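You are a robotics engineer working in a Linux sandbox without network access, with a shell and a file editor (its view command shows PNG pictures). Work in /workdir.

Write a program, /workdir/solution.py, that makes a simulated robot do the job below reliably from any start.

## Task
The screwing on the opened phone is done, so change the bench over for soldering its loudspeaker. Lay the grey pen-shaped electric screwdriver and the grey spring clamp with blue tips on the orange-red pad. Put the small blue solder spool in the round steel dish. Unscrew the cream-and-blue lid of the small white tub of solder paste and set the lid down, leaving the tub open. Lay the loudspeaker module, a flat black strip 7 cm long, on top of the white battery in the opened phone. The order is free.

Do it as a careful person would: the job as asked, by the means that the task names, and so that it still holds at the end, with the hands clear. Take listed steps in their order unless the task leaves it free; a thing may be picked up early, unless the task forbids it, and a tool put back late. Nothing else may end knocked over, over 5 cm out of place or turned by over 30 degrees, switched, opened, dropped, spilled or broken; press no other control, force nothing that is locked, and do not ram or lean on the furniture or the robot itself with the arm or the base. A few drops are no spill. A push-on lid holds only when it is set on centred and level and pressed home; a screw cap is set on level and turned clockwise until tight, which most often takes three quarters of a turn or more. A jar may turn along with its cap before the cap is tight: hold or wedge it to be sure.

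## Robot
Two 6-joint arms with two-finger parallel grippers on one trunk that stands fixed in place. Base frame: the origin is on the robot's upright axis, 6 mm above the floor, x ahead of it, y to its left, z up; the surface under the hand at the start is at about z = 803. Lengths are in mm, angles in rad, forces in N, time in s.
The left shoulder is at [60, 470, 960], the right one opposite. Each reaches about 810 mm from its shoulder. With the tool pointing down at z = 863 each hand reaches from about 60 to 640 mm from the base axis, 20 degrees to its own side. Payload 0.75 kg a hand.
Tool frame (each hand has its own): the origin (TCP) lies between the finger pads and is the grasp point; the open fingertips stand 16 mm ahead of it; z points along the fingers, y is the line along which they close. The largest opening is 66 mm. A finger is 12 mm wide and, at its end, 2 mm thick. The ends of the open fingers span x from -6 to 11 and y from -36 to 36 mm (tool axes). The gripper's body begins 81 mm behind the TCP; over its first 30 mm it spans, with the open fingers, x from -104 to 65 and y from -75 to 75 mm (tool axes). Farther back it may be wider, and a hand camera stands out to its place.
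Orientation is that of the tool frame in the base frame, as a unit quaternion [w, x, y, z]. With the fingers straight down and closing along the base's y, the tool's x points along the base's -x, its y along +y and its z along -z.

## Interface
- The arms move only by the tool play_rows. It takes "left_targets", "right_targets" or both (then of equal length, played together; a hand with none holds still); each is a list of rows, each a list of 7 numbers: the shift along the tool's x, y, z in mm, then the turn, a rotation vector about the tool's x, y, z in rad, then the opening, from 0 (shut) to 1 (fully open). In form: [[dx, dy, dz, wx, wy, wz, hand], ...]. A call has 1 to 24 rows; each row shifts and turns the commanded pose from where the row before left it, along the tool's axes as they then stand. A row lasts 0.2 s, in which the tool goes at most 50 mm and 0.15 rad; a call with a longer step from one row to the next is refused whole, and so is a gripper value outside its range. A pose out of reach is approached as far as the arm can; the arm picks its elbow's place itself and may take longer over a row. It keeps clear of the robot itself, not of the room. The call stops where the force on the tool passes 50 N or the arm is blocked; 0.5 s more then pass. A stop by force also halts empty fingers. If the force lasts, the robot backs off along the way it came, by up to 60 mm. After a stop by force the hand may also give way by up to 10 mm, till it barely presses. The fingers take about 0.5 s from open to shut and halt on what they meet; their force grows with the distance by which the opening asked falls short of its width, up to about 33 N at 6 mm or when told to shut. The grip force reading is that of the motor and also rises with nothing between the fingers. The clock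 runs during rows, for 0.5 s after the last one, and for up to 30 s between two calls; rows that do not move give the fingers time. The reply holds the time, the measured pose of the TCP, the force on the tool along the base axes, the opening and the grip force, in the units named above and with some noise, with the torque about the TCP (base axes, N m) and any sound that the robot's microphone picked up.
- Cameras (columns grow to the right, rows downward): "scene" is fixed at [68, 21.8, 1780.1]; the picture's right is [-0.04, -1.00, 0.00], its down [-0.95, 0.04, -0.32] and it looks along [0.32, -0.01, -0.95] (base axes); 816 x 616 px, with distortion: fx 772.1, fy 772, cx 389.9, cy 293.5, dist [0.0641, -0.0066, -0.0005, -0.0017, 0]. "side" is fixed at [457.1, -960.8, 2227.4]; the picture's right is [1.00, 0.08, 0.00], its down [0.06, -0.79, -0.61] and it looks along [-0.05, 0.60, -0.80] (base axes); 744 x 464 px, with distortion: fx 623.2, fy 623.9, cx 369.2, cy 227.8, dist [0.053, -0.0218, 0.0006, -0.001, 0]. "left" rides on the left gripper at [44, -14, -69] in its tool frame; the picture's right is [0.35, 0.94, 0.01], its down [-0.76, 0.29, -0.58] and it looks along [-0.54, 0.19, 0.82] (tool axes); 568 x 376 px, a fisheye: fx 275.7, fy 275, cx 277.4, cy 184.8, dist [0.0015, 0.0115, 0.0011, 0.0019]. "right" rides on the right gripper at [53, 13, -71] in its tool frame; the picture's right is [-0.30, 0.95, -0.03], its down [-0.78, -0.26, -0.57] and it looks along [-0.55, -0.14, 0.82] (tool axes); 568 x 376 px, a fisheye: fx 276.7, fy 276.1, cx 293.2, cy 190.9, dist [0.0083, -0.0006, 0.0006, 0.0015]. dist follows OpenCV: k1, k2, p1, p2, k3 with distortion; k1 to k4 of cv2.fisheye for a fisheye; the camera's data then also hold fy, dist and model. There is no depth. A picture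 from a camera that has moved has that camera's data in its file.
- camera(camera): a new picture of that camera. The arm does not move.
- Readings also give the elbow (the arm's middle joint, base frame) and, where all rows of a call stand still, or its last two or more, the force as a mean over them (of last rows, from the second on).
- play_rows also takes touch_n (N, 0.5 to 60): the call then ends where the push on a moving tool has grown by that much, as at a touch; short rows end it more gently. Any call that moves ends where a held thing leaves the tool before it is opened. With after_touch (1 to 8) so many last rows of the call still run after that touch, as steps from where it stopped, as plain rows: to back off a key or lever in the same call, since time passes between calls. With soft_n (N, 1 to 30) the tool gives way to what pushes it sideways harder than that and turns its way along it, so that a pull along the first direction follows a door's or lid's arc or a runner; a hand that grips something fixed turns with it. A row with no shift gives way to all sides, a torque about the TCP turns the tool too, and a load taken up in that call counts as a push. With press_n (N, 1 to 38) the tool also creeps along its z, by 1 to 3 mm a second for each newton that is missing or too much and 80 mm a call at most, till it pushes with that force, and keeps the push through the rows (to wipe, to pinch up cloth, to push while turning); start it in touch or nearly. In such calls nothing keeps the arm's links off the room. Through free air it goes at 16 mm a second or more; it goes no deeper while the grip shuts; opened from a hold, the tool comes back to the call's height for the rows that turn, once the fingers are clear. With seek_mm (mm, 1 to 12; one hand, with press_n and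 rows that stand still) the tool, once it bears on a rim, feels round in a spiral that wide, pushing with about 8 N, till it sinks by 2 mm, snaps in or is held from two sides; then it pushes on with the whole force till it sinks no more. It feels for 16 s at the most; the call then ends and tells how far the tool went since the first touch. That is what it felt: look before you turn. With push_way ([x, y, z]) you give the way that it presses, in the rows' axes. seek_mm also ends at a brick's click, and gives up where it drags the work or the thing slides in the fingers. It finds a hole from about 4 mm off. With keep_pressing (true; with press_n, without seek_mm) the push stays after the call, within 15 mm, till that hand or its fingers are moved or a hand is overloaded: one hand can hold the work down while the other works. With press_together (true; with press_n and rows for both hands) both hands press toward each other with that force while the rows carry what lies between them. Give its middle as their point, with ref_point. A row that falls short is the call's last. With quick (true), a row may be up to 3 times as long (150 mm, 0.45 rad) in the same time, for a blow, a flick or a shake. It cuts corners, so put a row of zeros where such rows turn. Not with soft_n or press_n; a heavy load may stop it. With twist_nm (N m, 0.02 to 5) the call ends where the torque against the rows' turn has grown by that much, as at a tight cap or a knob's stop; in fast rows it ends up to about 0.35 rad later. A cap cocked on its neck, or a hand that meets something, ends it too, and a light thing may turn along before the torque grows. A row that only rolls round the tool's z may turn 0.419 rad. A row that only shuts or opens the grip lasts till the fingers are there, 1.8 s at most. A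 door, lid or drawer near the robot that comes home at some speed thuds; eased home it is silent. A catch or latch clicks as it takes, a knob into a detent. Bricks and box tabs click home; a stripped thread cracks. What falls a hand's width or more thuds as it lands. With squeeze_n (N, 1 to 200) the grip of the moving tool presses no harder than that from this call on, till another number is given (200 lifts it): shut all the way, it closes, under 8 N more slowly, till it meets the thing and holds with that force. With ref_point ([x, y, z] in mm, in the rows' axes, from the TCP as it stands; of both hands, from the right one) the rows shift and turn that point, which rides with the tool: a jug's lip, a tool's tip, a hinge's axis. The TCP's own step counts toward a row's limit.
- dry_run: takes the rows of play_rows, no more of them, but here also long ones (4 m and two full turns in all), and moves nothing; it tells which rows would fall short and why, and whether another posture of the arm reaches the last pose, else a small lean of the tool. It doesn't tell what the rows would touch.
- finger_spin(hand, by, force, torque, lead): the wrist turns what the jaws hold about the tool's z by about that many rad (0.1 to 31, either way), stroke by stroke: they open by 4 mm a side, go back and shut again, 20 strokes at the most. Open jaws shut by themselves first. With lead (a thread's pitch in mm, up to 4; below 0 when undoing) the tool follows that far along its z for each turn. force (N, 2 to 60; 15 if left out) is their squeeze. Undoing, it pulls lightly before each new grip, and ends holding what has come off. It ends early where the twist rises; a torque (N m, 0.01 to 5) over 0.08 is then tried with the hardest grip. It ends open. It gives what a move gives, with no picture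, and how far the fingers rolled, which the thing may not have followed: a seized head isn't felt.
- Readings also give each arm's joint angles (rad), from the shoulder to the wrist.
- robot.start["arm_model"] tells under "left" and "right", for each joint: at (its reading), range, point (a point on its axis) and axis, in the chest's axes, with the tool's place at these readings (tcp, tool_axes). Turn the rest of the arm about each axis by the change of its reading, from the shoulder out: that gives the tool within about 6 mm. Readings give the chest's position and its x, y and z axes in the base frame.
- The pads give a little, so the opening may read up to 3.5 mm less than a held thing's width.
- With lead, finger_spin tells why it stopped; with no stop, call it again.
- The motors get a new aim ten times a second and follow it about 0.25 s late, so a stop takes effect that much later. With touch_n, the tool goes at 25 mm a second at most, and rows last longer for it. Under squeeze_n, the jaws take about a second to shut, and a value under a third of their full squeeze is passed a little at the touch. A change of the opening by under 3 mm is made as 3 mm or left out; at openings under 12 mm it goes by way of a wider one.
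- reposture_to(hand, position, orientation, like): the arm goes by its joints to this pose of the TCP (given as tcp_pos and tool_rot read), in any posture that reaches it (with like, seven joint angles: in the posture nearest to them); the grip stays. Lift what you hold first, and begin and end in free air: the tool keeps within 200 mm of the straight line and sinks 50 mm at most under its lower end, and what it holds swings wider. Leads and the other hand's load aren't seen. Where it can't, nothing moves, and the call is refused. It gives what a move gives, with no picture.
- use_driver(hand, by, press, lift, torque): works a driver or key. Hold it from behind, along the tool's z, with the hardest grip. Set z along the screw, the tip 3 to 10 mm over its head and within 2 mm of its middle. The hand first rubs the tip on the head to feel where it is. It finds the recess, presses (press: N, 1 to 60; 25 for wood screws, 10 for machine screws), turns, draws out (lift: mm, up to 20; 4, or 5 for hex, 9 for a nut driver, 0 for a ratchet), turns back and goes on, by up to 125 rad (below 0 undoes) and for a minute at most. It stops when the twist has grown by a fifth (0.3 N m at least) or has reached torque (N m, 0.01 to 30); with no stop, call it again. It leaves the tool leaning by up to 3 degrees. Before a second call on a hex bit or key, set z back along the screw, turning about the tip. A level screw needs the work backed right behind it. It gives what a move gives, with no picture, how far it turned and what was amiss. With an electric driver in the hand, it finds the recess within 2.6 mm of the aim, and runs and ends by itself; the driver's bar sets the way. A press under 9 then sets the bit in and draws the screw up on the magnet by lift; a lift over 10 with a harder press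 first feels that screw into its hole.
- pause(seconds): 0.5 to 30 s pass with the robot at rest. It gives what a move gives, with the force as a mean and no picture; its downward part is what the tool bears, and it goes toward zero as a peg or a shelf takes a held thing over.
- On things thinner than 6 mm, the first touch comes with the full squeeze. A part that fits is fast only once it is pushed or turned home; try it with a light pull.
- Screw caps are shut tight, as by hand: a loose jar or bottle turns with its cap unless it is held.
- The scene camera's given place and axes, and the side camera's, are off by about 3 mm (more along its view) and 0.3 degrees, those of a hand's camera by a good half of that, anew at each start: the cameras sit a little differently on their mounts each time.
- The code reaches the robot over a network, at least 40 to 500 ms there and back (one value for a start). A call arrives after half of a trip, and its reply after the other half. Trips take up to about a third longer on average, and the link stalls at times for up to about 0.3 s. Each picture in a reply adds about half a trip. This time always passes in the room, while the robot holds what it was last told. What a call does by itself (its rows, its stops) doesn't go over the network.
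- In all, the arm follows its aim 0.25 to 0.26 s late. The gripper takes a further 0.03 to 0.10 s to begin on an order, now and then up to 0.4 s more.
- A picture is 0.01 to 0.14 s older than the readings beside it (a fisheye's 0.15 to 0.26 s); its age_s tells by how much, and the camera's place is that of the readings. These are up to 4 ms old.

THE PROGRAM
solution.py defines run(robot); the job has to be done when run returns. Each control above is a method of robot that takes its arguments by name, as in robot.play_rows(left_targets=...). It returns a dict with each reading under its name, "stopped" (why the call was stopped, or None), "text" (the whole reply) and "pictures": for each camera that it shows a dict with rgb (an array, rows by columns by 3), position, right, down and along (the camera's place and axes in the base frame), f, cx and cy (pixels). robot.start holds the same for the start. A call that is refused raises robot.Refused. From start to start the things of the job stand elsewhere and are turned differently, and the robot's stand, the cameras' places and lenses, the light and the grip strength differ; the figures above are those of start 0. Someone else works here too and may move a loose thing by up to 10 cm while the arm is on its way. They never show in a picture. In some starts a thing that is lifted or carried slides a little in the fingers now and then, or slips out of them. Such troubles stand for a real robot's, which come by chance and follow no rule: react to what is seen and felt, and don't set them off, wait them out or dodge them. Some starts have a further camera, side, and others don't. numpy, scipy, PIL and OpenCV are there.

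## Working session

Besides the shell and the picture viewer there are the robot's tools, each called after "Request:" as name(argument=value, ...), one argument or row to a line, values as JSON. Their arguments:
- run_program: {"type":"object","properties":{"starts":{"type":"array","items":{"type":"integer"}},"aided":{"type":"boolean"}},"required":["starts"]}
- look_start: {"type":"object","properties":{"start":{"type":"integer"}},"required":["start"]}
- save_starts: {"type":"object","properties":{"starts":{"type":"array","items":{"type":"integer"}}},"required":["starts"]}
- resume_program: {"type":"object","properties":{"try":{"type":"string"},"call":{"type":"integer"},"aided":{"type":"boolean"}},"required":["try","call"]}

Start 0 reads:
t: 0.0
left_tcp_pos: [406.5, 218.7, 1008.5]
left_tool_rot: [-0.005, 0.0, 1.0, 0.004]
left_force: [-0.8, 0.4, -0.5]
left_torque: [0.02, 0.04, -0.01]
left_gripper_width: 66.1
left_grip_force: 0.0
left_joint angles: [0.627, 0.25, 0.0, 1.414, 0.002, 1.491, 0.625]
left_elbow: [167.0, 392.7, 1236.1]
right_tcp_pos: [343.8, -82.7, 1013.0]
right_tool_rot: [-0.003, 0.0, 1.0, -0.006]
right_force: [0.7, 0.5, 0.6]
right_torque: [-0.01, 0.02, -0.02]
right_gripper_width: 66.1
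right_grip_force: 0.1
right_joint angles: [0.939, 0.445, 0.0, 1.1, -0.002, 1.611, 0.939]
right_elbow: [167.9, -322.0, 1204.9]
chest position: [0.2, 0.1, 960.0]
chest axes: [[1.0, 0.0, 0.0], [0.0, 1.0, 0.0], [0.0, 0.0, 1.0]]
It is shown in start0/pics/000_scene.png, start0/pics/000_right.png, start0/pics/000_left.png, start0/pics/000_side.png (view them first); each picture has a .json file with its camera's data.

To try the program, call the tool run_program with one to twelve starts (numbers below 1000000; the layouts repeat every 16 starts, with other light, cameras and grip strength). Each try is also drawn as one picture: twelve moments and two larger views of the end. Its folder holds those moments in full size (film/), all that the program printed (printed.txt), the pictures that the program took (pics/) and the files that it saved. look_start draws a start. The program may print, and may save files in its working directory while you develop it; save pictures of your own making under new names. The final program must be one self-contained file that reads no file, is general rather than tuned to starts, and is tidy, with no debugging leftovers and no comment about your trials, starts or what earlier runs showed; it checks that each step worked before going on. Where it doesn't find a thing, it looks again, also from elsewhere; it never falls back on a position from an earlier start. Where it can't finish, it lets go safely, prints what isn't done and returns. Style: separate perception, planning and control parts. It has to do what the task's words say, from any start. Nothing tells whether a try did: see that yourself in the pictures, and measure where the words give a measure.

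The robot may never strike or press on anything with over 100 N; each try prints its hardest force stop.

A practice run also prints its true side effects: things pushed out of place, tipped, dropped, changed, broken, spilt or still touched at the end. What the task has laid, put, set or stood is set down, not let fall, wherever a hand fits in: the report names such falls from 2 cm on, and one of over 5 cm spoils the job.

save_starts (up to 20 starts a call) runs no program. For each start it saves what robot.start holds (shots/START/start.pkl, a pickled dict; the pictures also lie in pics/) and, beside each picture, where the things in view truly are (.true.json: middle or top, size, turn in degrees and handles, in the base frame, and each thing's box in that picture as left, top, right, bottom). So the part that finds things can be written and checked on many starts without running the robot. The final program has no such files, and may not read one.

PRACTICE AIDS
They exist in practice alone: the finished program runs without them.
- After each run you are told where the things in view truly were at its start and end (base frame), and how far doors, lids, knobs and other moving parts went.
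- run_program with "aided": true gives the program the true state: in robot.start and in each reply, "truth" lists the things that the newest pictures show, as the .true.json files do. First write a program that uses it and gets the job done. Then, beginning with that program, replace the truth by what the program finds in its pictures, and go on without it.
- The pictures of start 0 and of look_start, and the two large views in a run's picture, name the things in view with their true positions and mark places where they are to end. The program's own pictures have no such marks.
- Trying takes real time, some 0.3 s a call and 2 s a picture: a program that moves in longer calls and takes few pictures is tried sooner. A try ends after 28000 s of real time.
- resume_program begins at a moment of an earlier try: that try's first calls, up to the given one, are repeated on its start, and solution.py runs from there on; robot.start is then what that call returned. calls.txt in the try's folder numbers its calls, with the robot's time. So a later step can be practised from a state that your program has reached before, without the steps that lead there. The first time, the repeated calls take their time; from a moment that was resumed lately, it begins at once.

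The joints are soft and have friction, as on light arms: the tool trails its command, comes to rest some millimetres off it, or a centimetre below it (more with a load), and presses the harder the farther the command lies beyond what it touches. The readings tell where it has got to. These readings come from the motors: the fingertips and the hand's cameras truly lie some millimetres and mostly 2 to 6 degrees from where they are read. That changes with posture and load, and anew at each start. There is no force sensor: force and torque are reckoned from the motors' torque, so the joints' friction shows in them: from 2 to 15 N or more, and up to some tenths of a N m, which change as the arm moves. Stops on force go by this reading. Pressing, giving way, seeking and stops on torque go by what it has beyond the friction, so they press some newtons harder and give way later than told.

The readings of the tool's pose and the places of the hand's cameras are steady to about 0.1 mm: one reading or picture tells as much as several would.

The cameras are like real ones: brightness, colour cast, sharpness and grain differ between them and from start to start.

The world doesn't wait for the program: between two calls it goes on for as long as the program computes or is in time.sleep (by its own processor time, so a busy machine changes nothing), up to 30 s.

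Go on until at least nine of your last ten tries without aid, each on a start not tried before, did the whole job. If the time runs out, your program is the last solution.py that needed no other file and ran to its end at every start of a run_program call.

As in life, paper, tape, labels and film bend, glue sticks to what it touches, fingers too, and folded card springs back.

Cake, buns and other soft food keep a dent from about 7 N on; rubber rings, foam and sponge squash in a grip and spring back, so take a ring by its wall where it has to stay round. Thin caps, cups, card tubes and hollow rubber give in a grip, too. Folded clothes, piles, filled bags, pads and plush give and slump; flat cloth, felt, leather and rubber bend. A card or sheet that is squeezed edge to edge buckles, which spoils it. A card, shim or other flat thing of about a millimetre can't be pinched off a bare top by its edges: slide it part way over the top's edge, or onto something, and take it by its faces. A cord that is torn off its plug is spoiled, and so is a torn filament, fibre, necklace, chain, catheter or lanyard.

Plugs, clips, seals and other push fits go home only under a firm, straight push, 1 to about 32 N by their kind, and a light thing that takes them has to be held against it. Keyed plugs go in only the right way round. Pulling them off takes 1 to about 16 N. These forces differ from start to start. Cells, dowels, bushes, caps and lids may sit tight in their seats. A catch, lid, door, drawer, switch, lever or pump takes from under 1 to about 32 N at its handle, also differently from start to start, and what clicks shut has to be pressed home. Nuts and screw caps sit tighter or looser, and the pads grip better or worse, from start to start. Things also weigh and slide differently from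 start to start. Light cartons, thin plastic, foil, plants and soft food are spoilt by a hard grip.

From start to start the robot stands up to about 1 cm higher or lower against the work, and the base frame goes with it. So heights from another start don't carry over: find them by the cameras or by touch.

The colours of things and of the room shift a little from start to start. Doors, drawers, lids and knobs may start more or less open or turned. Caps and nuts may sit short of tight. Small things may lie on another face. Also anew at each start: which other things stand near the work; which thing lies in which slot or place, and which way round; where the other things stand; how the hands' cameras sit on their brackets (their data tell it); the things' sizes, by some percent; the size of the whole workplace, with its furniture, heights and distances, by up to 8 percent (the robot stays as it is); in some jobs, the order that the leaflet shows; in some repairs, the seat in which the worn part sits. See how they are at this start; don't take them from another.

```bash
cd /workdir; ls -laR . | head -50; cat start0/pics/*.json; nproc; free -g; python3 -c "import cv2, scipy, numpy; print(cv2.__version__, scipy.__version__, numpy.__version__)"; pip list 2>/dev/null
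```

```text
.:
total 16
drwxr-xr-x  4 agent agent 4096 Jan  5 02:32 .
drwxr-xr-x 22 root  root  4096 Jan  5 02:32 ..
drwxr-xr-x  2 agent agent 4096 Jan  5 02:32 pics
drwxr-xr-x  3 agent agent 4096 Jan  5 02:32 start0

./pics:
total 8
drwxr-xr-x 2 agent agent 4096 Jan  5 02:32 .
drwxr-xr-x 4 agent agent 4096 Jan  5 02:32 ..

./start0:
total 12
drwxr-xr-x 3 agent agent 4096 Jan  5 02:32 .
drwxr-xr-x 4 agent agent 4096 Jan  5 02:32 ..
drwxr-xr-x 2 agent agent 4096 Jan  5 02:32 pics

./start0/pics:
total 1964
drwxr-xr-x 2 agent agent   4096 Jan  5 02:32 .
drwxr-xr-x 3 agent agent   4096 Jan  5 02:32 ..
-rw-r--r-- 1 agent agent    271 Jan  1  1970 000_left.json
-rw-r--r-- 1 agent agent 311538 Jan  1  1970 000_left.png
-rw-r--r-- 1 agent agent    271 Jan  1  1970 000_right.json
-rw-r--r-- 1 agent agent 370918 Jan  1  1970 000_right.png
-rw-r--r-- 1 agent agent    274 Jan  1  1970 000_scene.json
-rw-r--r-- 1 agent agent 751339 Jan  1  1970 000_scene.png
-rw-r--r-- 1 agent agent    270 Jan  1  1970 000_side.json
-rw-r--r-- 1 agent agent 543335 Jan  1  1970 000_side.png
{"position": [363.4, 204.5, 1077.8], "right": [-0.3508, 0.9364, -0.0045], "down": [0.7679, 0.2905, 0.5709], "along": [0.5359, 0.1969, -0.821], "f": 275.7, "cx": 277.4, "cy": 184.8, "fy": 275.0, "dist": [0.0015, 0.0115, 0.0011, 0.0019], "model": "fisheye", "age_s": 0.214}{"position": [291.5, -68.9, 1085.3], "right": [0.2959, 0.955, 0.0171], "down": [0.7845, -0.2532, 0.5661], "along": [0.545, -0.1542, -0.8241], "f": 276.7, "cx": 293.2, "cy": 190.9, "fy": 276.1, "dist": [0.0083, -0.0006, 0.0006, 0.0015], "model": "fisheye", "age_s": 0.211}{"position": [68.0, 21.8, 1780.1], "right": [-0.039, -0.9992, 0.0], "down": [-0.9462, 0.0369, -0.3214], "along": [0.3212, -0.0125, -0.9469], "f": 772.1, "cx": 389.9, "cy": 293.5, "fy":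 772.0, "dist": [0.0641, -0.0066, -0.0005, -0.0017, 0], "model": "radial", "age_s": 0.119}{"position": [457.1, -960.8, 2227.4], "right": [0.9967, 0.081, 0.0], "down": [0.0644, -0.7929, -0.606], "along": [-0.0491, 0.604, -0.7955], "f": 623.2, "cx": 369.2, "cy": 227.8, "fy": 623.9, "dist": [0.053, -0.0218, 0.0006, -0.001, 0], "model": "radial", "age_s": 0.123}2
               total        used        free      shared  buff/cache   available
Mem:               3           0           3           0           0           3
Swap:              0           0           0
4.12.0 1.16.1 2.3.5
```

View /workdir/start0/pics/000_scene.png

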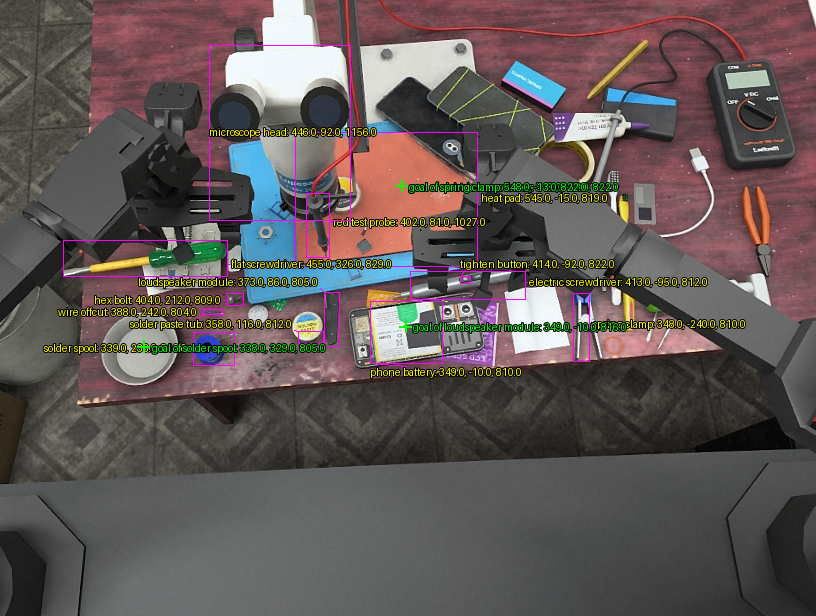

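View /workdir/start0/pics/000_right.png

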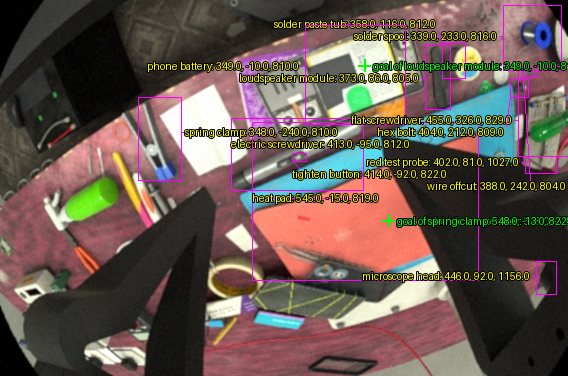

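View /workdir/start0/pics/000_left.png

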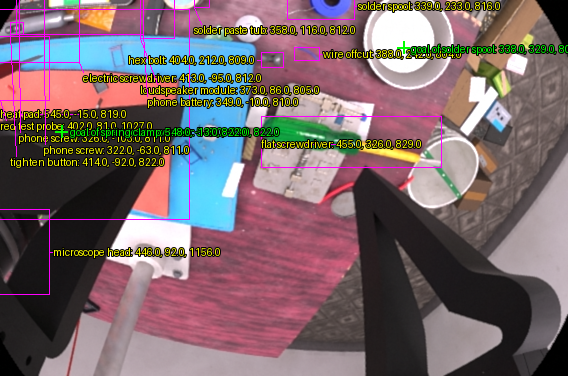

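View /workdir/start0/pics/000_side.png

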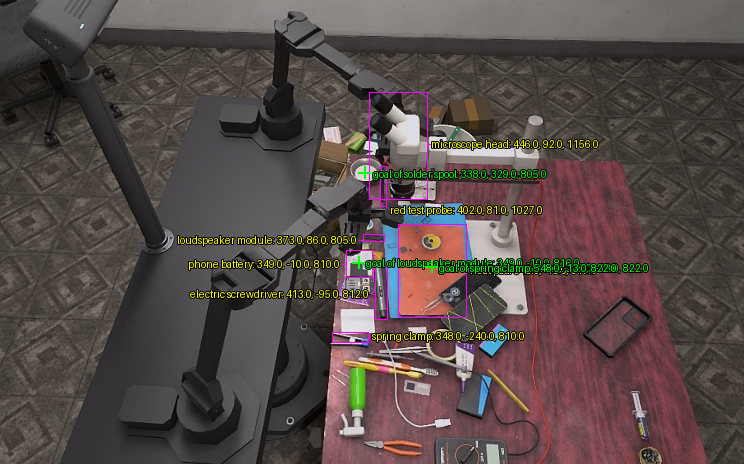

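Request:
save_starts(
  starts=[0,1,2,3,4,5,6,7,8,9,10,11,12,13,14,15,16,17,18,19],
)

```text
shots/0: start.pkl, pics/000_scene.true.json, pics/000_right.true.json, pics/000_left.true.json, pics/000_side.true.json
shots/1: start.pkl, pics/000_scene.true.json, pics/000_right.true.json, pics/000_left.true.json, pics/000_side.true.json
shots/2: start.pkl, pics/000_scene.true.json, pics/000_right.true.json, pics/000_left.true.json, pics/000_side.true.json
shots/3: start.pkl, pics/000_scene.true.json, pics/000_right.true.json, pics/000_left.true.json, pics/000_side.true.json
shots/4: start.pkl, pics/000_scene.true.json, pics/000_right.true.json, pics/000_left.true.json, pics/000_side.true.json
shots/5: start.pkl, pics/000_scene.true.json, pics/000_right.true.json, pics/000_left.true.json, pics/000_side.true.json
shots/6: start.pkl, pics/000_scene.true.json, pics/000_right.true.json, pics/000_left.true.json, pics/000_side.true.json
shots/7: start.pkl, pics/000_scene.true.json, pics/000_right.true.json, pics/000_left.true.json, pics/000_side.true.json
shots/8: start.pkl, pics/000_scene.true.json, pics/000_right.true.json, pics/000_left.true.json, pics/000_side.true.json
shots/9: start.pkl, pics/000_scene.true.json, pics/000_right.true.json, pics/000_left.true.json, pics/000_side.true.json
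shots/10: start.pkl, pics/000_scene.true.json, pics/000_right.true.json, pics/000_left.true.json, pics/000_side.true.json
shots/11: start.pkl, pics/000_scene.true.json, pics/000_right.true.json, pics/000_left.true.json, pics/000_side.true.json
shots/12: start.pkl, pics/000_scene.true.json, pics/000_right.true.json, pics/000_left.true.json, pics/000_side.true.json
shots/13: start.pkl, pics/000_scene.true.json, pics/000_right.true.json, pics/000_left.true.json, pics/000_side.true.json
shots/14: start.pkl, pics/000_scene.true.json, pics/000_right.true.json, pics/000_left.true.json, pics/000_side.true.json
shots/15: start.pkl, pics/000_scene.true.json, pics/000_right.true.json, pics/000_left.true.json, pics/000_side.true.json
shots/16: start.pkl, pics/000_scene.true.json, pics/000_right.true.json, pics/000_left.true.json, pics/000_side.true.json
shots/17: start.pkl, pics/000_scene.true.json, pics/000_right.true.json, pics/000_left.true.json, pics/000_side.true.json
shots/18: start.pkl, pics/000_scene.true.json, pics/000_right.true.json, pics/000_left.true.json, pics/000_side.true.json
shots/19: start.pkl, pics/000_scene.true.json, pics/000_right.true.json, pics/000_left.true.json, pics/000_side.true.json
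```

View /workdir/shots/0/pics/000_scene.png

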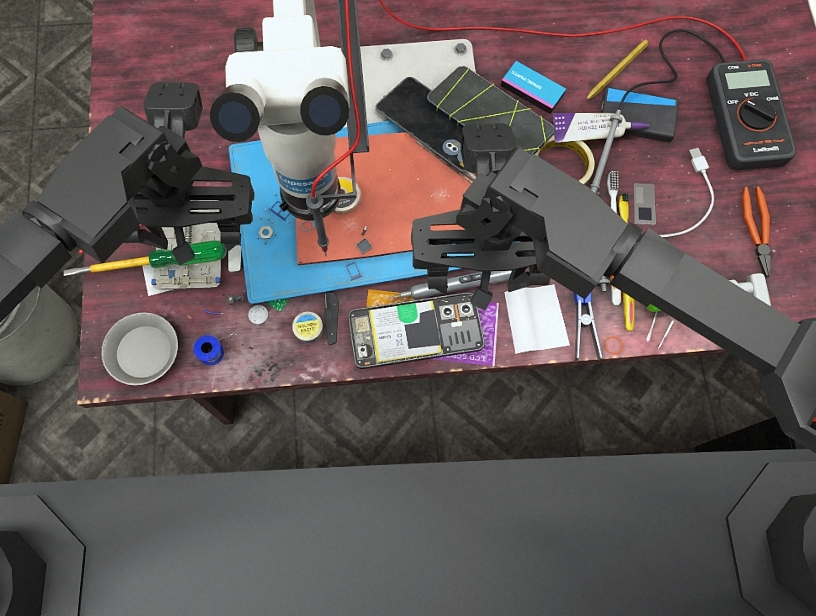

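```bash
cd /workdir; mkdir -p v; cat > t1.py <<'E'
import json,pickle,numpy as np,cv2,collections
T=collections.defaultdict(dict)
for s in range(20):
    for c in ['scene','right','left','side']:
        try: d=json.load(open(f'shots/{s}/pics/000_{c}.true.json'))
        except: continue
        for t in d['things']:
            T[t['name']].setdefault(s,t)
for n in T:
    print(n)
    if n in('phone screw','tighten button','hex bolt','wire offcut'): 
        print(len(T[n]));continue
    for s,t in T[n].items():
        print('  ',s,[int(x) for x in t.get('centre',t.get('top'))],t.get('size'),t.get('yaw'),t.get('tilt'),t.get('foot_top_z'))
for s in range(20):
    d=pickle.load(open(f'shots/{s}/start.pkl','rb'))
    print(s,d['left_tcp_pos'],d['right_tcp_pos'],{c:(p['rgb'].shape[:2],p['f']) for c,p in d['pictures'].items()},d['pictures']['scene']['position'])
E
python3 t1.py
```

```text
electric screwdriver
   0 [413, -95, 812] [154.0, 17.0, 17.0] -80.0 4 [802.0, 822.0]
   1 [338, -78, 783] [149.0, 16.0, 16.0] -85.0 5 [774.0, 793.0]
   2 [372, -131, 749] [141.0, 15.0, 15.0] -79.0 4 [740.0, 758.0]
   3 [367, -111, 824] [155.0, 17.0, 17.0] -84.0 5 [814.0, 834.0]
   4 [376, -187, 807] [153.0, 17.0, 17.0] -88.0 4 [797.0, 817.0]
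   5 [445, -96, 822] [155.0, 17.0, 17.0] -78.0 5 [812.0, 832.0]
   6 [383, -176, 706] [135.0, 15.0, 15.0] -89.0 4 [697.0, 715.0]
   7 [388, -50, 717] [136.0, 15.0, 15.0] -76.0 4 [708.0, 726.0]
   8 [336, -86, 804] [150.0, 16.0, 16.0] -84.0 4 [794.0, 813.0]
   9 [430, -87, 737] [138.0, 15.0, 15.0] -76.0 4 [728.0, 745.0]
   10 [394, -98, 814] [153.0, 17.0, 17.0] -81.0 4 [804.0, 824.0]
   11 [431, -121, 726] [137.0, 15.0, 15.0] -82.0 4 [718.0, 735.0]
   12 [381, -138, 825] [156.0, 17.0, 17.0] -87.0 4 [815.0, 835.0]
   13 [403, -48, 807] [152.0, 17.0, 17.0] -78.0 4 [797.0, 817.0]
   14 [362, -55, 744] [140.0, 15.0, 15.0] -86.0 5 [734.0, 753.0]
   15 [337, -93, 757] [141.0, 15.0, 15.0] -81.0 4 [748.0, 766.0]
   16 [413, -95, 812] [154.0, 17.0, 17.0] -80.0 4 [802.0, 822.0]
   17 [338, -78, 783] [149.0, 16.0, 16.0] -85.0 5 [774.0, 793.0]
   18 [372, -131, 749] [141.0, 15.0, 15.0] -79.0 4 [740.0, 758.0]
   19 [367, -111, 824] [155.0, 17.0, 17.0] -84.0 5 [814.0, 834.0]
heat pad
   0 [545, -15, 819] [297.0, 186.0, 12.0] -87.0 0 [813.0, 825.0]
   1 [472, -12, 789] [287.0, 179.0, 12.0] -93.0 0 [784.0, 795.0]
   2 [492, -55, 755] [272.0, 170.0, 11.0] -87.0 0 [750.0, 761.0]
   3 [504, -40, 830] [298.0, 187.0, 12.0] -92.0 0 [824.0, 836.0]
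   4 [516, -127, 813] [295.0, 184.0, 12.0] -96.0 0 [807.0, 819.0]
   5 [574, -9, 828] [299.0, 187.0, 12.0] -85.0 0 [822.0, 834.0]
   6 [508, -125, 712] [259.0, 162.0, 10.0] -97.0 0 [706.0, 717.0]
   7 [499, 28, 723] [262.0, 164.0, 11.0] -84.0 0 [717.0, 728.0]
   8 [469, -18, 810] [290.0, 181.0, 12.0] -92.0 0 [804.0, 816.0]
   9 [542, -8, 742] [265.0, 166.0, 11.0] -84.0 0 [737.0, 748.0]
   10 [526, -20, 820] [295.0, 185.0, 12.0] -88.0 0 [814.0, 826.0]
   11 [550, -54, 732] [264.0, 165.0, 11.0] -89.0 0 [727.0, 737.0]
   12 [523, -75, 831] [300.0, 188.0, 12.0] -95.0 0 [825.0, 837.0]
   13 [530, 35, 813] [293.0, 183.0, 12.0] -85.0 0 [807.0, 819.0]
   14 [488, 5, 749] [270.0, 169.0, 11.0] -93.0 0 [744.0, 755.0]
   15 [458, -22, 763] [272.0, 170.0, 11.0] -88.0 0 [758.0, 769.0]
   16 [545, -15, 819] [297.0, 186.0, 12.0] -87.0 0 [813.0, 825.0]
   17 [472, -12, 789] [287.0, 179.0, 12.0] -93.0 0 [784.0, 795.0]
   18 [492, -55, 755] [272.0, 170.0, 11.0] -87.0 0 [750.0, 761.0]
   19 [504, -40, 830] [298.0, 187.0, 12.0] -92.0 0 [824.0, 836.0]
solder spool
   0 [339, 233, 816] [33.0, 55.0, 27.0] -147.0 0 [803.0, 830.0]
   1 [302, 230, 787] [32.0, 54.0, 27.0] 52.0 0 [774.0, 801.0]
   2 [315, 94, 753] [31.0, 52.0, 26.0] 77.0 0 [740.0, 766.0]
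   3 [321, 208, 828] [33.0, 56.0, 27.0] 47.0 0 [814.0, 842.0]
   4 [357, 62, 811] [33.0, 56.0, 27.0] 37.0 0 [798.0, 825.0]
   5 [328, 130, 826] [34.0, 57.0, 28.0] -9.0 0 [812.0, 840.0]
   6 [357, 57, 709] [28.0, 48.0, 24.0] 78.0 0 [698.0, 721.0]
   7 [322, 142, 721] [31.0, 52.0, 26.0] -167.0 0 [709.0, 734.0]
   8 [273, 141, 809] [35.0, 58.0, 29.0] 73.0 0 [794.0, 823.0]
   9 [344, 109, 741] [32.0, 54.0, 27.0] 122.0 0 [728.0, 755.0]
   10 [316, 209, 818] [34.0, 56.0, 28.0] -118.0 0 [804.0, 832.0]
   11 [358, 78, 731] [32.0, 54.0, 27.0] 5.0 0 [718.0, 745.0]
   12 [318, 86, 829] [35.0, 58.0, 29.0] -99.0 0 [815.0, 844.0]
   13 [292, 174, 811] [34.0, 56.0, 28.0] 11.0 0 [797.0, 825.0]
   14 [319, 170, 748] [32.0, 54.0, 27.0] 101.0 0 [735.0, 761.0]
   15 [268, 174, 761] [29.0, 48.0, 24.0] -86.0 0 [749.0, 772.0]
   16 [339, 233, 816] [33.0, 55.0, 27.0] -147.0 0 [803.0, 830.0]
   17 [302, 230, 787] [32.0, 54.0, 27.0] 52.0 0 [774.0, 801.0]
   18 [315, 94, 753] [31.0, 52.0, 26.0] 77.0 0 [740.0, 766.0]
   19 [321, 208, 828] [33.0, 56.0, 27.0] 47.0 0 [814.0, 842.0]
parts dish
   0 [338, 329, 805] [46.0, 46.0] -74.0 None None
   1 [318, 340, 776] [44.0, 44.0] -105.0 None None
   2 [301, 259, 742] [43.0, 43.0] -79.0 None None
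   3 [314, 340, 816] [46.0, 46.0] -79.0 None None
   4 [344, 256, 800] [46.0, 46.0] -89.0 None None
   5 [332, 344, 814] [47.0, 47.0] -102.0 None None
   6 [376, 227, 699] [39.0, 39.0] -88.0 None None
   7 [297, 327, 711] [43.0, 43.0] -81.0 None None
   8 [293, 355, 797] [48.0, 48.0] -92.0 None None
   9 [348, 295, 730] [44.0, 44.0] -88.0 None None
   10 [322, 319, 806] [46.0, 46.0] -102.0 None None
   11 [370, 249, 720] [45.0, 45.0] -101.0 None None
   12 [353, 321, 817] [48.0, 48.0] -96.0 None None
   13 [311, 391, 799] [46.0, 46.0] -101.0 None None
   14 [316, 324, 737] [44.0, 44.0] -78.0 None None
   15 [290, 304, 750] [40.0, 40.0] -96.0 None None
   16 [338, 329, 805] [46.0, 46.0] -74.0 None None
   17 [318, 340, 776] [44.0, 44.0] -105.0 None None
   18 [301, 259, 742] [43.0, 43.0] -79.0 None None
   19 [314, 340, 816] [46.0, 46.0] -79.0 None None
solder paste tub
   0 [358, 116, 812] [35.0, 35.0, 18.0] -82.0 0 [803.0, 821.0]
   1 [305, 172, 783] [34.0, 34.0, 17.0] -96.0 0 [774.0, 791.0]
   2 [301, 140, 749] [32.0, 32.0, 17.0] -81.0 0 [740.0, 757.0]
   3 [316, 132, 823] [35.0, 35.0, 18.0] -100.0 0 [814.0, 833.0]
   4 [352, 113, 806] [35.0, 35.0, 18.0] -82.0 0 [798.0, 815.0]
   5 [375, 194, 821] [35.0, 35.0, 18.0] -98.0 0 [812.0, 830.0]
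   6 [348, 104, 706] [31.0, 31.0, 16.0] -110.0 0 [698.0, 713.0]
   7 [304, 203, 717] [31.0, 31.0, 16.0] -95.0 0 [709.0, 725.0]
   8 [295, 211, 803] [34.0, 34.0, 18.0] -81.0 0 [794.0, 812.0]
   9 [363, 181, 736] [31.0, 31.0, 16.0] -91.0 0 [728.0, 744.0]
   10 [337, 145, 813] [35.0, 35.0, 18.0] -100.0 0 [804.0, 822.0]
   11 [374, 150, 726] [31.0, 31.0, 16.0] -89.0 0 [718.0, 734.0]
   12 [353, 160, 824] [35.0, 35.0, 18.0] -99.0 0 [815.0, 833.0]
   13 [304, 248, 806] [35.0, 35.0, 18.0] -91.0 0 [797.0, 815.0]
   14 [329, 224, 743] [32.0, 32.0, 16.0] -81.0 0 [735.0, 751.0]
   15 [259, 95, 757] [32.0, 32.0, 17.0] -70.0 0 [749.0, 765.0]
   16 [358, 116, 812] [35.0, 35.0, 18.0] -82.0 0 [803.0, 821.0]
   17 [305, 172, 783] [34.0, 34.0, 17.0] -96.0 0 [774.0, 791.0]
   18 [301, 140, 749] [32.0, 32.0, 17.0] -81.0 0 [740.0, 757.0]
   19 [316, 132, 823] [35.0, 35.0, 18.0] -100.0 0 [814.0, 833.0]
loudspeaker module
   0 [373, 86, 805] [72.0, 20.0, 4.0] 2.0 0 [803.0, 807.0]
   1 [315, 100, 776] [70.0, 19.0, 4.0] -3.0 0 [774.0, 778.0]
   2 [332, 34, 742] [66.0, 18.0, 4.0] 3.0 0 [740.0, 744.0]
   3 [339, 73, 816] [73.0, 20.0, 4.0] -2.0 0 [814.0, 818.0]
   4 [361, -4, 799] [72.0, 20.0, 4.0] -6.0 0 [798.0, 801.0]
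   5 [396, 84, 814] [73.0, 20.0, 4.0] 5.0 0 [812.0, 816.0]
   6 [373, -14, 699] [63.0, 18.0, 3.0] -7.0 0 [698.0, 701.0]
   7 [342, 107, 710] [64.0, 18.0, 3.0] 6.0 0 [709.0, 712.0]
   8 [309, 92, 796] [71.0, 20.0, 4.0] -2.0 0 [794.0, 798.0]
   9 [382, 72, 730] [65.0, 18.0, 3.0] 6.0 0 [728.0, 731.0]
   10 [356, 82, 806] [72.0, 20.0, 4.0] 2.0 0 [804.0, 808.0]
   11 [399, 40, 720] [64.0, 18.0, 3.0] 1.0 0 [718.0, 721.0]
   12 [364, 48, 817] [73.0, 20.0, 4.0] -5.0 0 [815.0, 819.0]
   13 [357, 128, 799] [71.0, 20.0, 4.0] 5.0 0 [797.0, 801.0]
   14 [341, 112, 736] [66.0, 18.0, 3.0] -3.0 0 [735.0, 738.0]
   15 [302, 73, 750] [66.0, 18.0, 4.0] 2.0 0 [749.0, 752.0]
   16 [373, 86, 805] [72.0, 20.0, 4.0] 2.0 0 [803.0, 807.0]
   17 [315, 100, 776] [70.0, 19.0, 4.0] -3.0 0 [774.0, 778.0]
   18 [332, 34, 742] [66.0, 18.0, 4.0] 3.0 0 [740.0, 744.0]
   19 [339, 73, 816] [73.0, 20.0, 4.0] -2.0 0 [814.0, 818.0]
phone battery
   0 [349, -10, 810] [84.0, 71.0, 5.0] -84.0 0 [808.0, 813.0]
   1 [283, 10, 781] [81.0, 69.0, 4.0] -90.0 0 [779.0, 784.0]
   2 [312, -53, 747] [77.0, 65.0, 4.0] -83.0 0 [745.0, 749.0]
   3 [308, -22, 822] [84.0, 71.0, 5.0] -88.0 0 [820.0, 824.0]
   4 [324, -94, 805] [83.0, 71.0, 5.0] -92.0 0 [803.0, 807.0]
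   5 [376, -13, 820] [84.0, 72.0, 5.0] -81.0 0 [818.0, 822.0]
   6 [339, -93, 704] [73.0, 62.0, 4.0] -93.0 0 [702.0, 706.0]
   7 [326, 21, 715] [74.0, 63.0, 4.0] -80.0 0 [713.0, 717.0]
   8 [278, 0, 802] [82.0, 69.0, 4.0] -88.0 0 [800.0, 804.0]
   9 [367, -15, 735] [75.0, 64.0, 4.0] -80.0 0 [733.0, 737.0]
   10 [331, -13, 812] [83.0, 71.0, 5.0] -84.0 0 [810.0, 814.0]
   11 [376, -43, 725] [75.0, 63.0, 4.0] -85.0 0 [722.0, 727.0]
   12 [328, -44, 823] [85.0, 72.0, 5.0] -91.0 0 [820.0, 825.0]
   13 [336, 33, 805] [83.0, 70.0, 5.0] -81.0 0 [803.0, 807.0]
   14 [310, 27, 742] [76.0, 65.0, 4.0] -89.0 0 [740.0, 744.0]
   15 [279, -14, 756] [77.0, 65.0, 4.0] -84.0 0 [753.0, 758.0]
   16 [349, -10, 810] [84.0, 71.0, 5.0] -84.0 0 [808.0, 813.0]
   17 [283, 10, 781] [81.0, 69.0, 4.0] -90.0 0 [779.0, 784.0]
   18 [312, -53, 747] [77.0, 65.0, 4.0] -83.0 0 [745.0, 749.0]
   19 [308, -22, 822] [84.0, 71.0, 5.0] -88.0 0 [820.0, 824.0]
spring clamp
   0 [348, -240, 810] [93.0, 24.0, 14.0] -2.0 0 [803.0, 816.0]
   1 [263, -216, 780] [78.0, 20.0, 11.0] -3.0 0 [774.0, 785.0]
   2 [315, -264, 746] [76.0, 19.0, 11.0] -1.0 0 [740.0, 752.0]
   3 [296, -256, 820] [81.0, 21.0, 12.0] -10.0 0 [814.0, 826.0]
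   4 [302, -323, 804] [82.0, 21.0, 12.0] -8.0 0 [798.0, 810.0]
   5 [391, -249, 818] [81.0, 21.0, 12.0] 0.0 0 [812.0, 824.0]
   6 [307, -291, 703] [73.0, 19.0, 11.0] -11.0 0 [698.0, 708.0]
   7 [339, -182, 714] [73.0, 19.0, 11.0] 2.0 0 [709.0, 719.0]
   8 [262, -223, 801] [85.0, 22.0, 12.0] -6.0 0 [794.0, 807.0]
   9 [380, -226, 733] [72.0, 18.0, 11.0] 4.0 0 [728.0, 739.0]
   10 [328, -241, 811] [94.0, 24.0, 14.0] -3.0 0 [804.0, 818.0]
   11 [369, -248, 724] [80.0, 21.0, 12.0] -4.0 0 [718.0, 730.0]
   12 [313, -278, 821] [83.0, 21.0, 12.0] -5.0 0 [815.0, 827.0]
   13 [344, -193, 803] [83.0, 21.0, 12.0] 0.0 0 [797.0, 809.0]
   14 [289, -181, 740] [79.0, 20.0, 12.0] -8.0 0 [735.0, 746.0]
   15 [275, -225, 754] [79.0, 20.0, 12.0] -3.0 0 [749.0, 760.0]
   16 [348, -240, 810] [93.0, 24.0, 14.0] -2.0 0 [803.0, 816.0]
   17 [263, -216, 780] [78.0, 20.0, 11.0] -3.0 0 [774.0, 785.0]
   18 [315, -264, 746] [76.0, 19.0, 11.0] -1.0 0 [740.0, 752.0]
   19 [296, -256, 820] [81.0, 21.0, 12.0] -10.0 0 [814.0, 826.0]
red test probe
   0 [402, 81, 1027] [157.0, 16.0, 16.0] 107.0 90 [948.0, 1106.0]
   1 [343, 93, 990] [152.0, 15.0, 15.0] 101.0 90 [914.0, 1066.0]
   2 [360, 31, 946] [144.0, 14.0, 14.0] 113.0 90 [874.0, 1018.0]
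   3 [368, 66, 1039] [158.0, 16.0, 16.0] 102.0 90 [961.0, 1118.0]
   4 [390, -12, 1020] [156.0, 16.0, 16.0] 97.0 90 [942.0, 1098.0]
   5 [426, 81, 1038] [158.0, 16.0, 16.0] 110.0 90 [959.0, 1117.0]
   6 [398, -22, 893] [137.0, 14.0, 14.0] 89.0 90 [825.0, 962.0]
   7 [368, 104, 907] [139.0, 14.0, 14.0] 107.0 90 [837.0, 976.0]
   8 [337, 86, 1013] [153.0, 15.0, 15.0] 92.0 90 [936.0, 1090.0]
   9 [409, 69, 928] [140.0, 14.0, 14.0] 96.0 90 [858.0, 998.0]
   10 [385, 77, 1027] [156.0, 16.0, 16.0] 105.0 90 [949.0, 1105.0]
   11 [426, 35, 917] [140.0, 14.0, 14.0] 114.0 90 [847.0, 987.0]
   12 [393, 40, 1041] [159.0, 16.0, 16.0] 91.0 90 [962.0, 1121.0]
   13 [386, 125, 1019] [155.0, 15.0, 15.0] 106.0 90 [941.0, 1096.0]
   14 [367, 105, 939] [143.0, 14.0, 14.0] 97.0 90 [867.0, 1010.0]
   15 [329, 68, 954] [144.0, 14.0, 14.0] 98.0 90 [882.0, 1026.0]
   16 [402, 81, 1027] [157.0, 16.0, 16.0] 108.0 90 [948.0, 1106.0]
   17 [343, 93, 990] [152.0, 15.0, 15.0] 101.0 90 [914.0, 1066.0]
   18 [360, 31, 946] [144.0, 14.0, 14.0] 112.0 90 [874.0, 1018.0]
   19 [368, 66, 1039] [158.0, 16.0, 16.0] 102.0 90 [961.0, 1118.0]
flat screwdriver
   0 [455, 326, 829] [211.0, 25.0, 25.0] -84.0 2 [813.0, 845.0]
   1 [414, 323, 799] [203.0, 24.0, 24.0] -89.0 2 [784.0, 815.0]
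   2 [404, 256, 765] [193.0, 23.0, 23.0] -83.0 2 [750.0, 779.0]
   3 [438, 308, 841] [211.0, 25.0, 25.0] -88.0 2 [825.0, 857.0]
   6 [477, 182, 721] [184.0, 22.0, 22.0] -93.0 2 [707.0, 735.0]
   7 [400, 323, 732] [186.0, 22.0, 22.0] -80.0 2 [718.0, 746.0]
   8 [405, 320, 821] [205.0, 24.0, 24.0] -88.0 2 [805.0, 836.0]
   14 [436, 322, 758] [192.0, 23.0, 23.0] -90.0 2 [744.0, 773.0]
   16 [455, 326, 829] [211.0, 25.0, 25.0] -84.0 2 [813.0, 845.0]
   18 [404, 256, 765] [193.0, 23.0, 23.0] -83.0 2 [750.0, 779.0]
   19 [438, 308, 841] [211.0, 25.0, 25.0] -88.0 2 [825.0, 857.0]
hex bolt
6
microscope head
   0 [446, 92, 1156] None None None None
   1 [386, 99, 1114] None None None None
   2 [400, 41, 1064] None None None None
   4 [434, -8, 1147] None None None None
   5 [470, 94, 1167] None None None None
   6 [438, -19, 1006] None None None None
   7 [406, 116, 1020] None None None None
   8 [381, 93, 1138] None None None None
   9 [448, 82, 1043] None None None None
   10 [429, 87, 1155] None None None None
   11 [465, 44, 1031] None None None None
   13 [429, 137, 1145] None None None None
   15 [369, 78, 1071] None None None None
   16 [446, 92, 1156] None None None None
   17 [386, 99, 1114] None None None None
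   18 [400, 41, 1064] None None None None
phone screw
2
tighten button
16
wire offcut
3
focus knob
   1 [470, 135, 1114] None None None None
   2 [475, 83, 1064] None None None None
   4 [522, 24, 1147] None None None None
   6 [515, 8, 1006] None None None None
   7 [477, 161, 1020] None None None None
   9 [519, 126, 1043] None None None None
   11 [540, 81, 1031] None None None None
   15 [446, 117, 1071] None None None None
   16 [530, 137, 1156] None None None None
   17 [470, 135, 1114] None None None None
   18 [475, 83, 1064] None None None None
loosen button
   1 [340, -90, 793] None None None None
   2 [375, -143, 758] None None None None
   3 [369, -125, 834] None None None None
   4 [377, -200, 817] None None None None
   5 [449, -109, 832] None None None None
   8 [338, -99, 813] None None None None
   9 [433, -98, 745] None None None None
   10 [397, -111, 824] None None None None
   11 [433, -133, 735] None None None None
   12 [383, -151, 835] None None None None
   13 [407, -61, 816] None None None None
   14 [363, -67, 752] None None None None
   15 [339, -105, 766] None None None None
   17 [340, -90, 793] None None None None
   19 [369, -125, 834] None None None None
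heat-shrink sleeve
   1 [413, -97, 795] [15.0, 4.0, 3.0] -132.0 8 [793.0, 797.0]
   3 [445, -129, 836] [14.0, 3.0, 3.0] -130.0 8 [834.0, 838.0]
   4 [451, -210, 819] [14.0, 3.0, 2.0] -135.0 8 [817.0, 821.0]
   12 [459, -161, 837] [15.0, 4.0, 3.0] -134.0 8 [835.0, 839.0]
   15 [409, -106, 768] [14.0, 4.0, 2.0] -127.0 8 [766.0, 771.0]
screwdriver bit
   1 [331, 5, 784] None None None None
   3 [358, -25, 825] None None None None
   8 [327, -3, 805] None None None None
   10 [380, -14, 815] None None None None
   13 [385, 35, 808] None None None None
   14 [356, 23, 745] None None None None
sprung jaw
   2 [408, 210, 752] None None None None
   18 [408, 210, 752] None None None None
   19 [437, 257, 827] None None None None
opened phone
   3 [308, -36, 822] [171.0, 80.0, 11.0] -88.0 0 [817.0, 827.0]
   5 [378, -26, 820] [171.0, 80.0, 11.0] -81.0 0 [814.0, 825.0]
   8 [279, -13, 802] [166.0, 78.0, 10.0] -88.0 0 [796.0, 807.0]
   10 [332, -26, 812] [169.0, 79.0, 11.0] -84.0 0 [806.0, 817.0]
   13 [338, 20, 805] [168.0, 79.0, 10.0] -81.0 0 [799.0, 810.0]
   14 [310, 15, 741] [155.0, 73.0, 10.0] -89.0 0 [737.0, 746.0]
   17 [283, -4, 781] [164.0, 77.0, 10.0] -89.0 0 [776.0, 786.0]
padded envelope
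   3 [313, -55, 815] [166.0, 91.0, 2.0] -103.0 0 [814.0, 817.0]
   5 [385, -46, 813] [176.0, 90.0, 2.0] -96.0 0 [812.0, 815.0]
   8 [283, -32, 795] [161.0, 86.0, 2.0] -103.0 0 [794.0, 797.0]
   10 [337, -46, 805] [174.0, 85.0, 2.0] -99.0 0 [804.0, 806.0]
   13 [344, 1, 798] [168.0, 86.0, 2.0] -97.0 0 [797.0, 800.0]
   14 [314, -3, 736] [153.0, 82.0, 2.0] -104.0 0 [735.0, 737.0]
   17 [287, -23, 775] [163.0, 87.0, 2.0] -104.0 0 [774.0, 776.0]
tub lid
   4 [352, 113, 818] [38.0, 38.0, 3.0] -43.0 0 [816.0, 819.0]
   5 [375, 194, 833] [38.0, 38.0, 3.0] -31.0 0 [831.0, 835.0]
   6 [348, 104, 715] [33.0, 33.0, 3.0] -66.0 0 [714.0, 717.0]
   11 [374, 150, 736] [34.0, 34.0, 3.0] -70.0 0 [734.0, 737.0]
   12 [353, 160, 835] [39.0, 39.0, 3.0] -99.0 0 [833.0, 837.0]
   13 [304, 248, 817] [38.0, 38.0, 3.0] -74.0 0 [815.0, 819.0]
   16 [358, 116, 823] [38.0, 38.0, 3.0] -82.0 0 [821.0, 824.0]
   17 [305, 172, 793] [37.0, 37.0, 3.0] -96.0 0 [792.0, 795.0]
   18 [301, 140, 759] [35.0, 35.0, 3.0] -81.0 0 [757.0, 760.0]
lint-free wipe
   4 [312, -265, 800] None None None None
   5 [397, -185, 815] None None None None
   9 [388, -167, 731] None None None None
   10 [341, -184, 807] None None None None
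   11 [382, -197, 720] None None None None
   12 [318, -218, 818] None None None None
   14 [306, -129, 737] None None None None
red jumper lead
   7 [449, 364, 715] None None None None
tin lid
   7 [479, 355, 710] [38.0, 38.0, 4.0] -69.0 0 [709.0, 712.0]
red pliers
   7 [487, 407, 712] [99.0, 23.0, 7.0] -134.0 0 [708.0, 715.0]
pliers arm
   7 [476, 411, 712] None None None None
clamp arm
   9 [388, -234, 734] None None None None
   11 [378, -258, 724] None None None None
small USB connector
   9 [452, -203, 731] [21.0, 11.0, 5.0] 116.0 0 [728.0, 734.0]
   12 [381, -273, 818] [22.0, 11.0, 6.0] 106.0 0 [815.0, 821.0]
   15 [403, -216, 758] [20.0, 10.0, 6.0] 90.0 7 [754.0, 762.0]
tweezers leg
   15 [482, -105, 767] None None None None
plastic washer
   16 [382, 183, 804] [26.0, 26.0, 3.0] -69.0 0 [803.0, 806.0]
plastic block
   18 [412, 153, 744] [15.0, 31.0, 6.0] -87.0 0 [740.0, 747.0]
   19 [437, 195, 818] [18.0, 37.0, 7.0] -92.0 0 [814.0, 821.0]
board holder
   19 [466, 255, 824] [138.0, 92.0, 19.0] -4.0 0 [814.0, 834.0]
0 [406.5, 218.7, 1008.5] [343.8, -82.7, 1013.0] {'scene': ((616, 816), 772.1), 'right': ((376, 568), 276.7), 'left': ((376, 568), 275.7), 'side': ((464, 744), 623.2)} [  68.    21.8 1780.1]
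1 [422.8, 263.7, 1001.8] [350.0, -53.3, 984.4] {'scene': ((616, 816), 809.7), 'right': ((376, 568), 280.5), 'left': ((376, 568), 289.3), 'side': ((464, 744), 608.8)} [-169.6  200.6 2053.5]
2 [376.1, 182.5, 991.4] [380.4, -173.2, 999.5] {'scene': ((616, 816), 469.3), 'right': ((376, 568), 286.4), 'left': ((376, 568), 311.0), 'side': ((464, 744), 564.4)} [ 216.   -29.7 1723.6]
3 [381.4, 235.0, 1036.0] [341.5, -93.1, 991.6] {'scene': ((616, 816), 592.1), 'right': ((376, 568), 279.7), 'left': ((376, 568), 288.1), 'side': ((464, 744), 589.6)} [ 101.9   46.1 1826.5]
4 [282.0, 68.1, 1067.4] [356.4, -219.8, 1062.8] {'scene': ((616, 816), 690.8), 'right': ((376, 568), 289.8), 'left': ((376, 568), 293.5), 'side': ((464, 744), 598.6)} [  31.3   25.1 1757.4]
5 [310.9, 170.6, 1069.6] [330.4, -128.5, 1051.5] {'scene': ((616, 816), 750.6), 'right': ((376, 568), 284.0), 'left': ((376, 568), 300.6), 'side': ((464, 744), 468.0)} [ 526.2 -119.1 2168.6]
6 [385.2, 162.5, 944.7] [369.0, -253.6, 958.3] {'scene': ((616, 816), 654.0), 'right': ((376, 568), 305.9), 'left': ((376, 568), 303.6), 'side': ((464, 744), 642.1)} [ 102.  -179.6 1634.3]
7 [472.3, 348.8, 948.8] [343.8, -82.2, 1004.8] {'scene': ((616, 816), 746.1), 'right': ((376, 568), 293.8), 'left': ((376, 568), 277.0), 'side': ((464, 744), 617.0)} [ 113.7   53.3 1678.2]
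8 [453.6, 343.2, 1020.4] [287.1, -36.5, 1013.7] {'scene': ((616, 816), 761.4), 'right': ((376, 568), 284.4), 'left': ((376, 568), 306.7), 'side': ((464, 744), 629.4)} [ 293.1 -109.8 2174.1]
9 [367.4, 198.6, 979.8] [387.9, -155.1, 948.4] {'scene': ((616, 816), 859.5), 'right': ((376, 568), 285.4), 'left': ((376, 568), 294.2), 'side': ((464, 744), 526.2)} [ -45.9  221.1 1978.2]
10 [313.0, 166.6, 1043.9] [341.4, -93.6, 981.5] {'scene': ((616, 816), 825.9), 'right': ((376, 568), 308.6), 'left': ((376, 568), 309.3), 'side': ((464, 744), 503.9)} [-108.3  158.4 2087.3]
11 [329.0, 132.0, 1023.5] [373.1, -189.0, 1024.6] {'scene': ((616, 816), 682.3), 'right': ((376, 568), 301.5), 'left': ((376, 568), 289.4), 'side': ((464, 744), 597.3)} [ 146.1   -9.4 1664.4]
12 [365.8, 203.7, 1015.6] [372.0, -189.8, 994.1] {'scene': ((616, 816), 689.0), 'right': ((376, 568), 292.3), 'left': ((376, 568), 296.6), 'side': ((464, 744), 629.4)} [  77.3   33.8 1803.7]
13 [350.0, 290.2, 1021.8] [353.5, -19.4, 995.8] {'scene': ((616, 816), 637.9), 'right': ((376, 568), 282.6), 'left': ((376, 568), 301.6), 'side': ((464, 744), 478.4)} [  93.8  140.9 1801. ]
14 [378.3, 297.5, 940.1] [286.4, -37.9, 911.7] {'scene': ((616, 816), 834.2), 'right': ((376, 568), 284.1), 'left': ((376, 568), 291.7), 'side': ((464, 744), 571.3)} [ 196.2  188.4 2079.9]
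15 [442.6, 206.3, 1017.9] [393.4, -141.0, 966.4] {'scene': ((616, 816), 683.2), 'right': ((376, 568), 278.3), 'left': ((376, 568), 303.1), 'side': ((464, 744), 567.9)} [   6.2  132.2 1701.3]
16 [362.0, 208.7, 1024.4] [278.7, -79.7, 1060.1] {'scene': ((616, 816), 614.2), 'right': ((376, 568), 279.7), 'left': ((376, 568), 291.0), 'side': ((464, 744), 629.4)} [ 296.  -144.7 1808.7]
17 [300.5, 188.2, 1081.3] [280.3, -75.8, 1077.0] {'scene': ((616, 816), 759.4), 'right': ((376, 568), 285.4), 'left': ((376, 568), 295.0), 'side': ((464, 744), 612.1)} [  27.9   30.  1764.6]
18 [388.6, 154.2, 973.2] [322.5, -145.9, 1001.3] {'scene': ((616, 816), 825.9), 'right': ((376, 568), 281.1), 'left': ((376, 568), 284.3), 'side': ((464, 744), 560.3)} [  43.7  -96.3 2044.2]
19 [432.8, 242.0, 991.9] [342.1, -91.8, 991.3] {'scene': ((616, 816), 834.2), 'right': ((376, 568), 294.1), 'left': ((376, 568), 279.9), 'side': ((464, 744), 559.1)} [  81.6   38.8 2181.1]
```

```bash
cd /workdir; cat > cam.py <<'E'
import numpy as np, cv2, pickle, json
class Cam:
    def __init__(s,p):
        s.rgb=p.get('rgb'); s.pos=np.array(p['position'],float)
        R=np.array([p['right'],p['down'],p['along']],float)
        u,_,vt=np.linalg.svd(R); s.R=u@vt
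        s.fx=p['f'];s.fy=p.get('fy',p['f']);s.cx=p['cx'];s.cy=p['cy'];s.d=np.array(p.get('dist',[0]*5),float);s.fish=p.get('model')=='fisheye'
    def project(s,P):
        Q=(np.asarray(P,float)-s.pos)@s.R.T
        x,y,z=Q[...,0],Q[...,1],Q[...,2]
        d=s.d
        if s.fish:
            r=np.hypot(x,y)+1e-9; t=np.arctan2(r,z); t2=t*t
            k=t*(1+t2*(d[0]+t2*(d[1]+t2*(d[2]+t2*d[3]))))/r
            a,b=x*k,y*k
        else:
            x=x/z;y=y/z;r2=x*x+y*y;k=1+r2*(d[0]+r2*(d[1]+r2*d[4]))
            a=x*k+2*d[2]*x*y+d[3]*(r2+2*x*x); b=y*k+d[2]*(r2+2*y*y)+2*d[3]*x*y
        return np.stack([s.fx*a+s.cx,s.fy*b+s.cy],-1)
    def ortho(s,z,x0,x1,y0,y1,res=1.0):
        xs=np.arange(x1,x0,-res);ys=np.arange(y1,y0,-res)
        X,Y=np.meshgrid(xs,ys,indexing='ij')
        uv=s.project(np.stack([X,Y,np.full_like(X,z,dtype=float)],-1)).astype(np.float32)
        return cv2.remap(s.rgb,uv[...,0],uv[...,1],cv2.INTER_CUBIC)
def load(s): return pickle.load(open(f'/workdir/shots/{s}/start.pkl','rb'))
def truth(s):
    T={}
    import glob
    for k in [s]+[j for j in range(s%16,200,16) if j!=s]:
      for f in glob.glob(f'/workdir/shots/{k}/pics/*.true.json'):
        for t in json.load(open(f))['things']: T.setdefault(t['name'],t)
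    return T
def save(n,im): cv2.imwrite('/workdir/v/'+n,im[...,::-1] if im.ndim==3 else im)
def grid(ims,n):
    ims=list(ims)
    while len(ims)%n: ims.append(np.zeros_like(ims[0]))
    return np.vstack([np.hstack(ims[i:i+n]) for i in range(0,len(ims),n)])
E
cat > t2.py <<'E'
from cam import *
ims=[]
for s in range(16):
    d=load(s);T=truth(s);c=Cam(d['pictures']['scene'])
    b=T['phone battery']['centre']
    im=c.ortho(b[2],b[0]-110,b[0]+340,b[1]-340,b[1]+440,1.0)
    cv2.putText(im,str(s),(5,25),0,1,(255,255,0),2)
    ims.append(im)
for i in range(0,16,4): save(f'o{i}.png',grid(ims[i:i+4],2))
save('raw.jpg',grid([cv2.resize(load(s)['pictures']['scene']['rgb'],None,fx=.5,fy=.5,interpolation=cv2.INTER_AREA) for s in range(16)],4))
E
python3 t2.py
```

```text
(no output)
```

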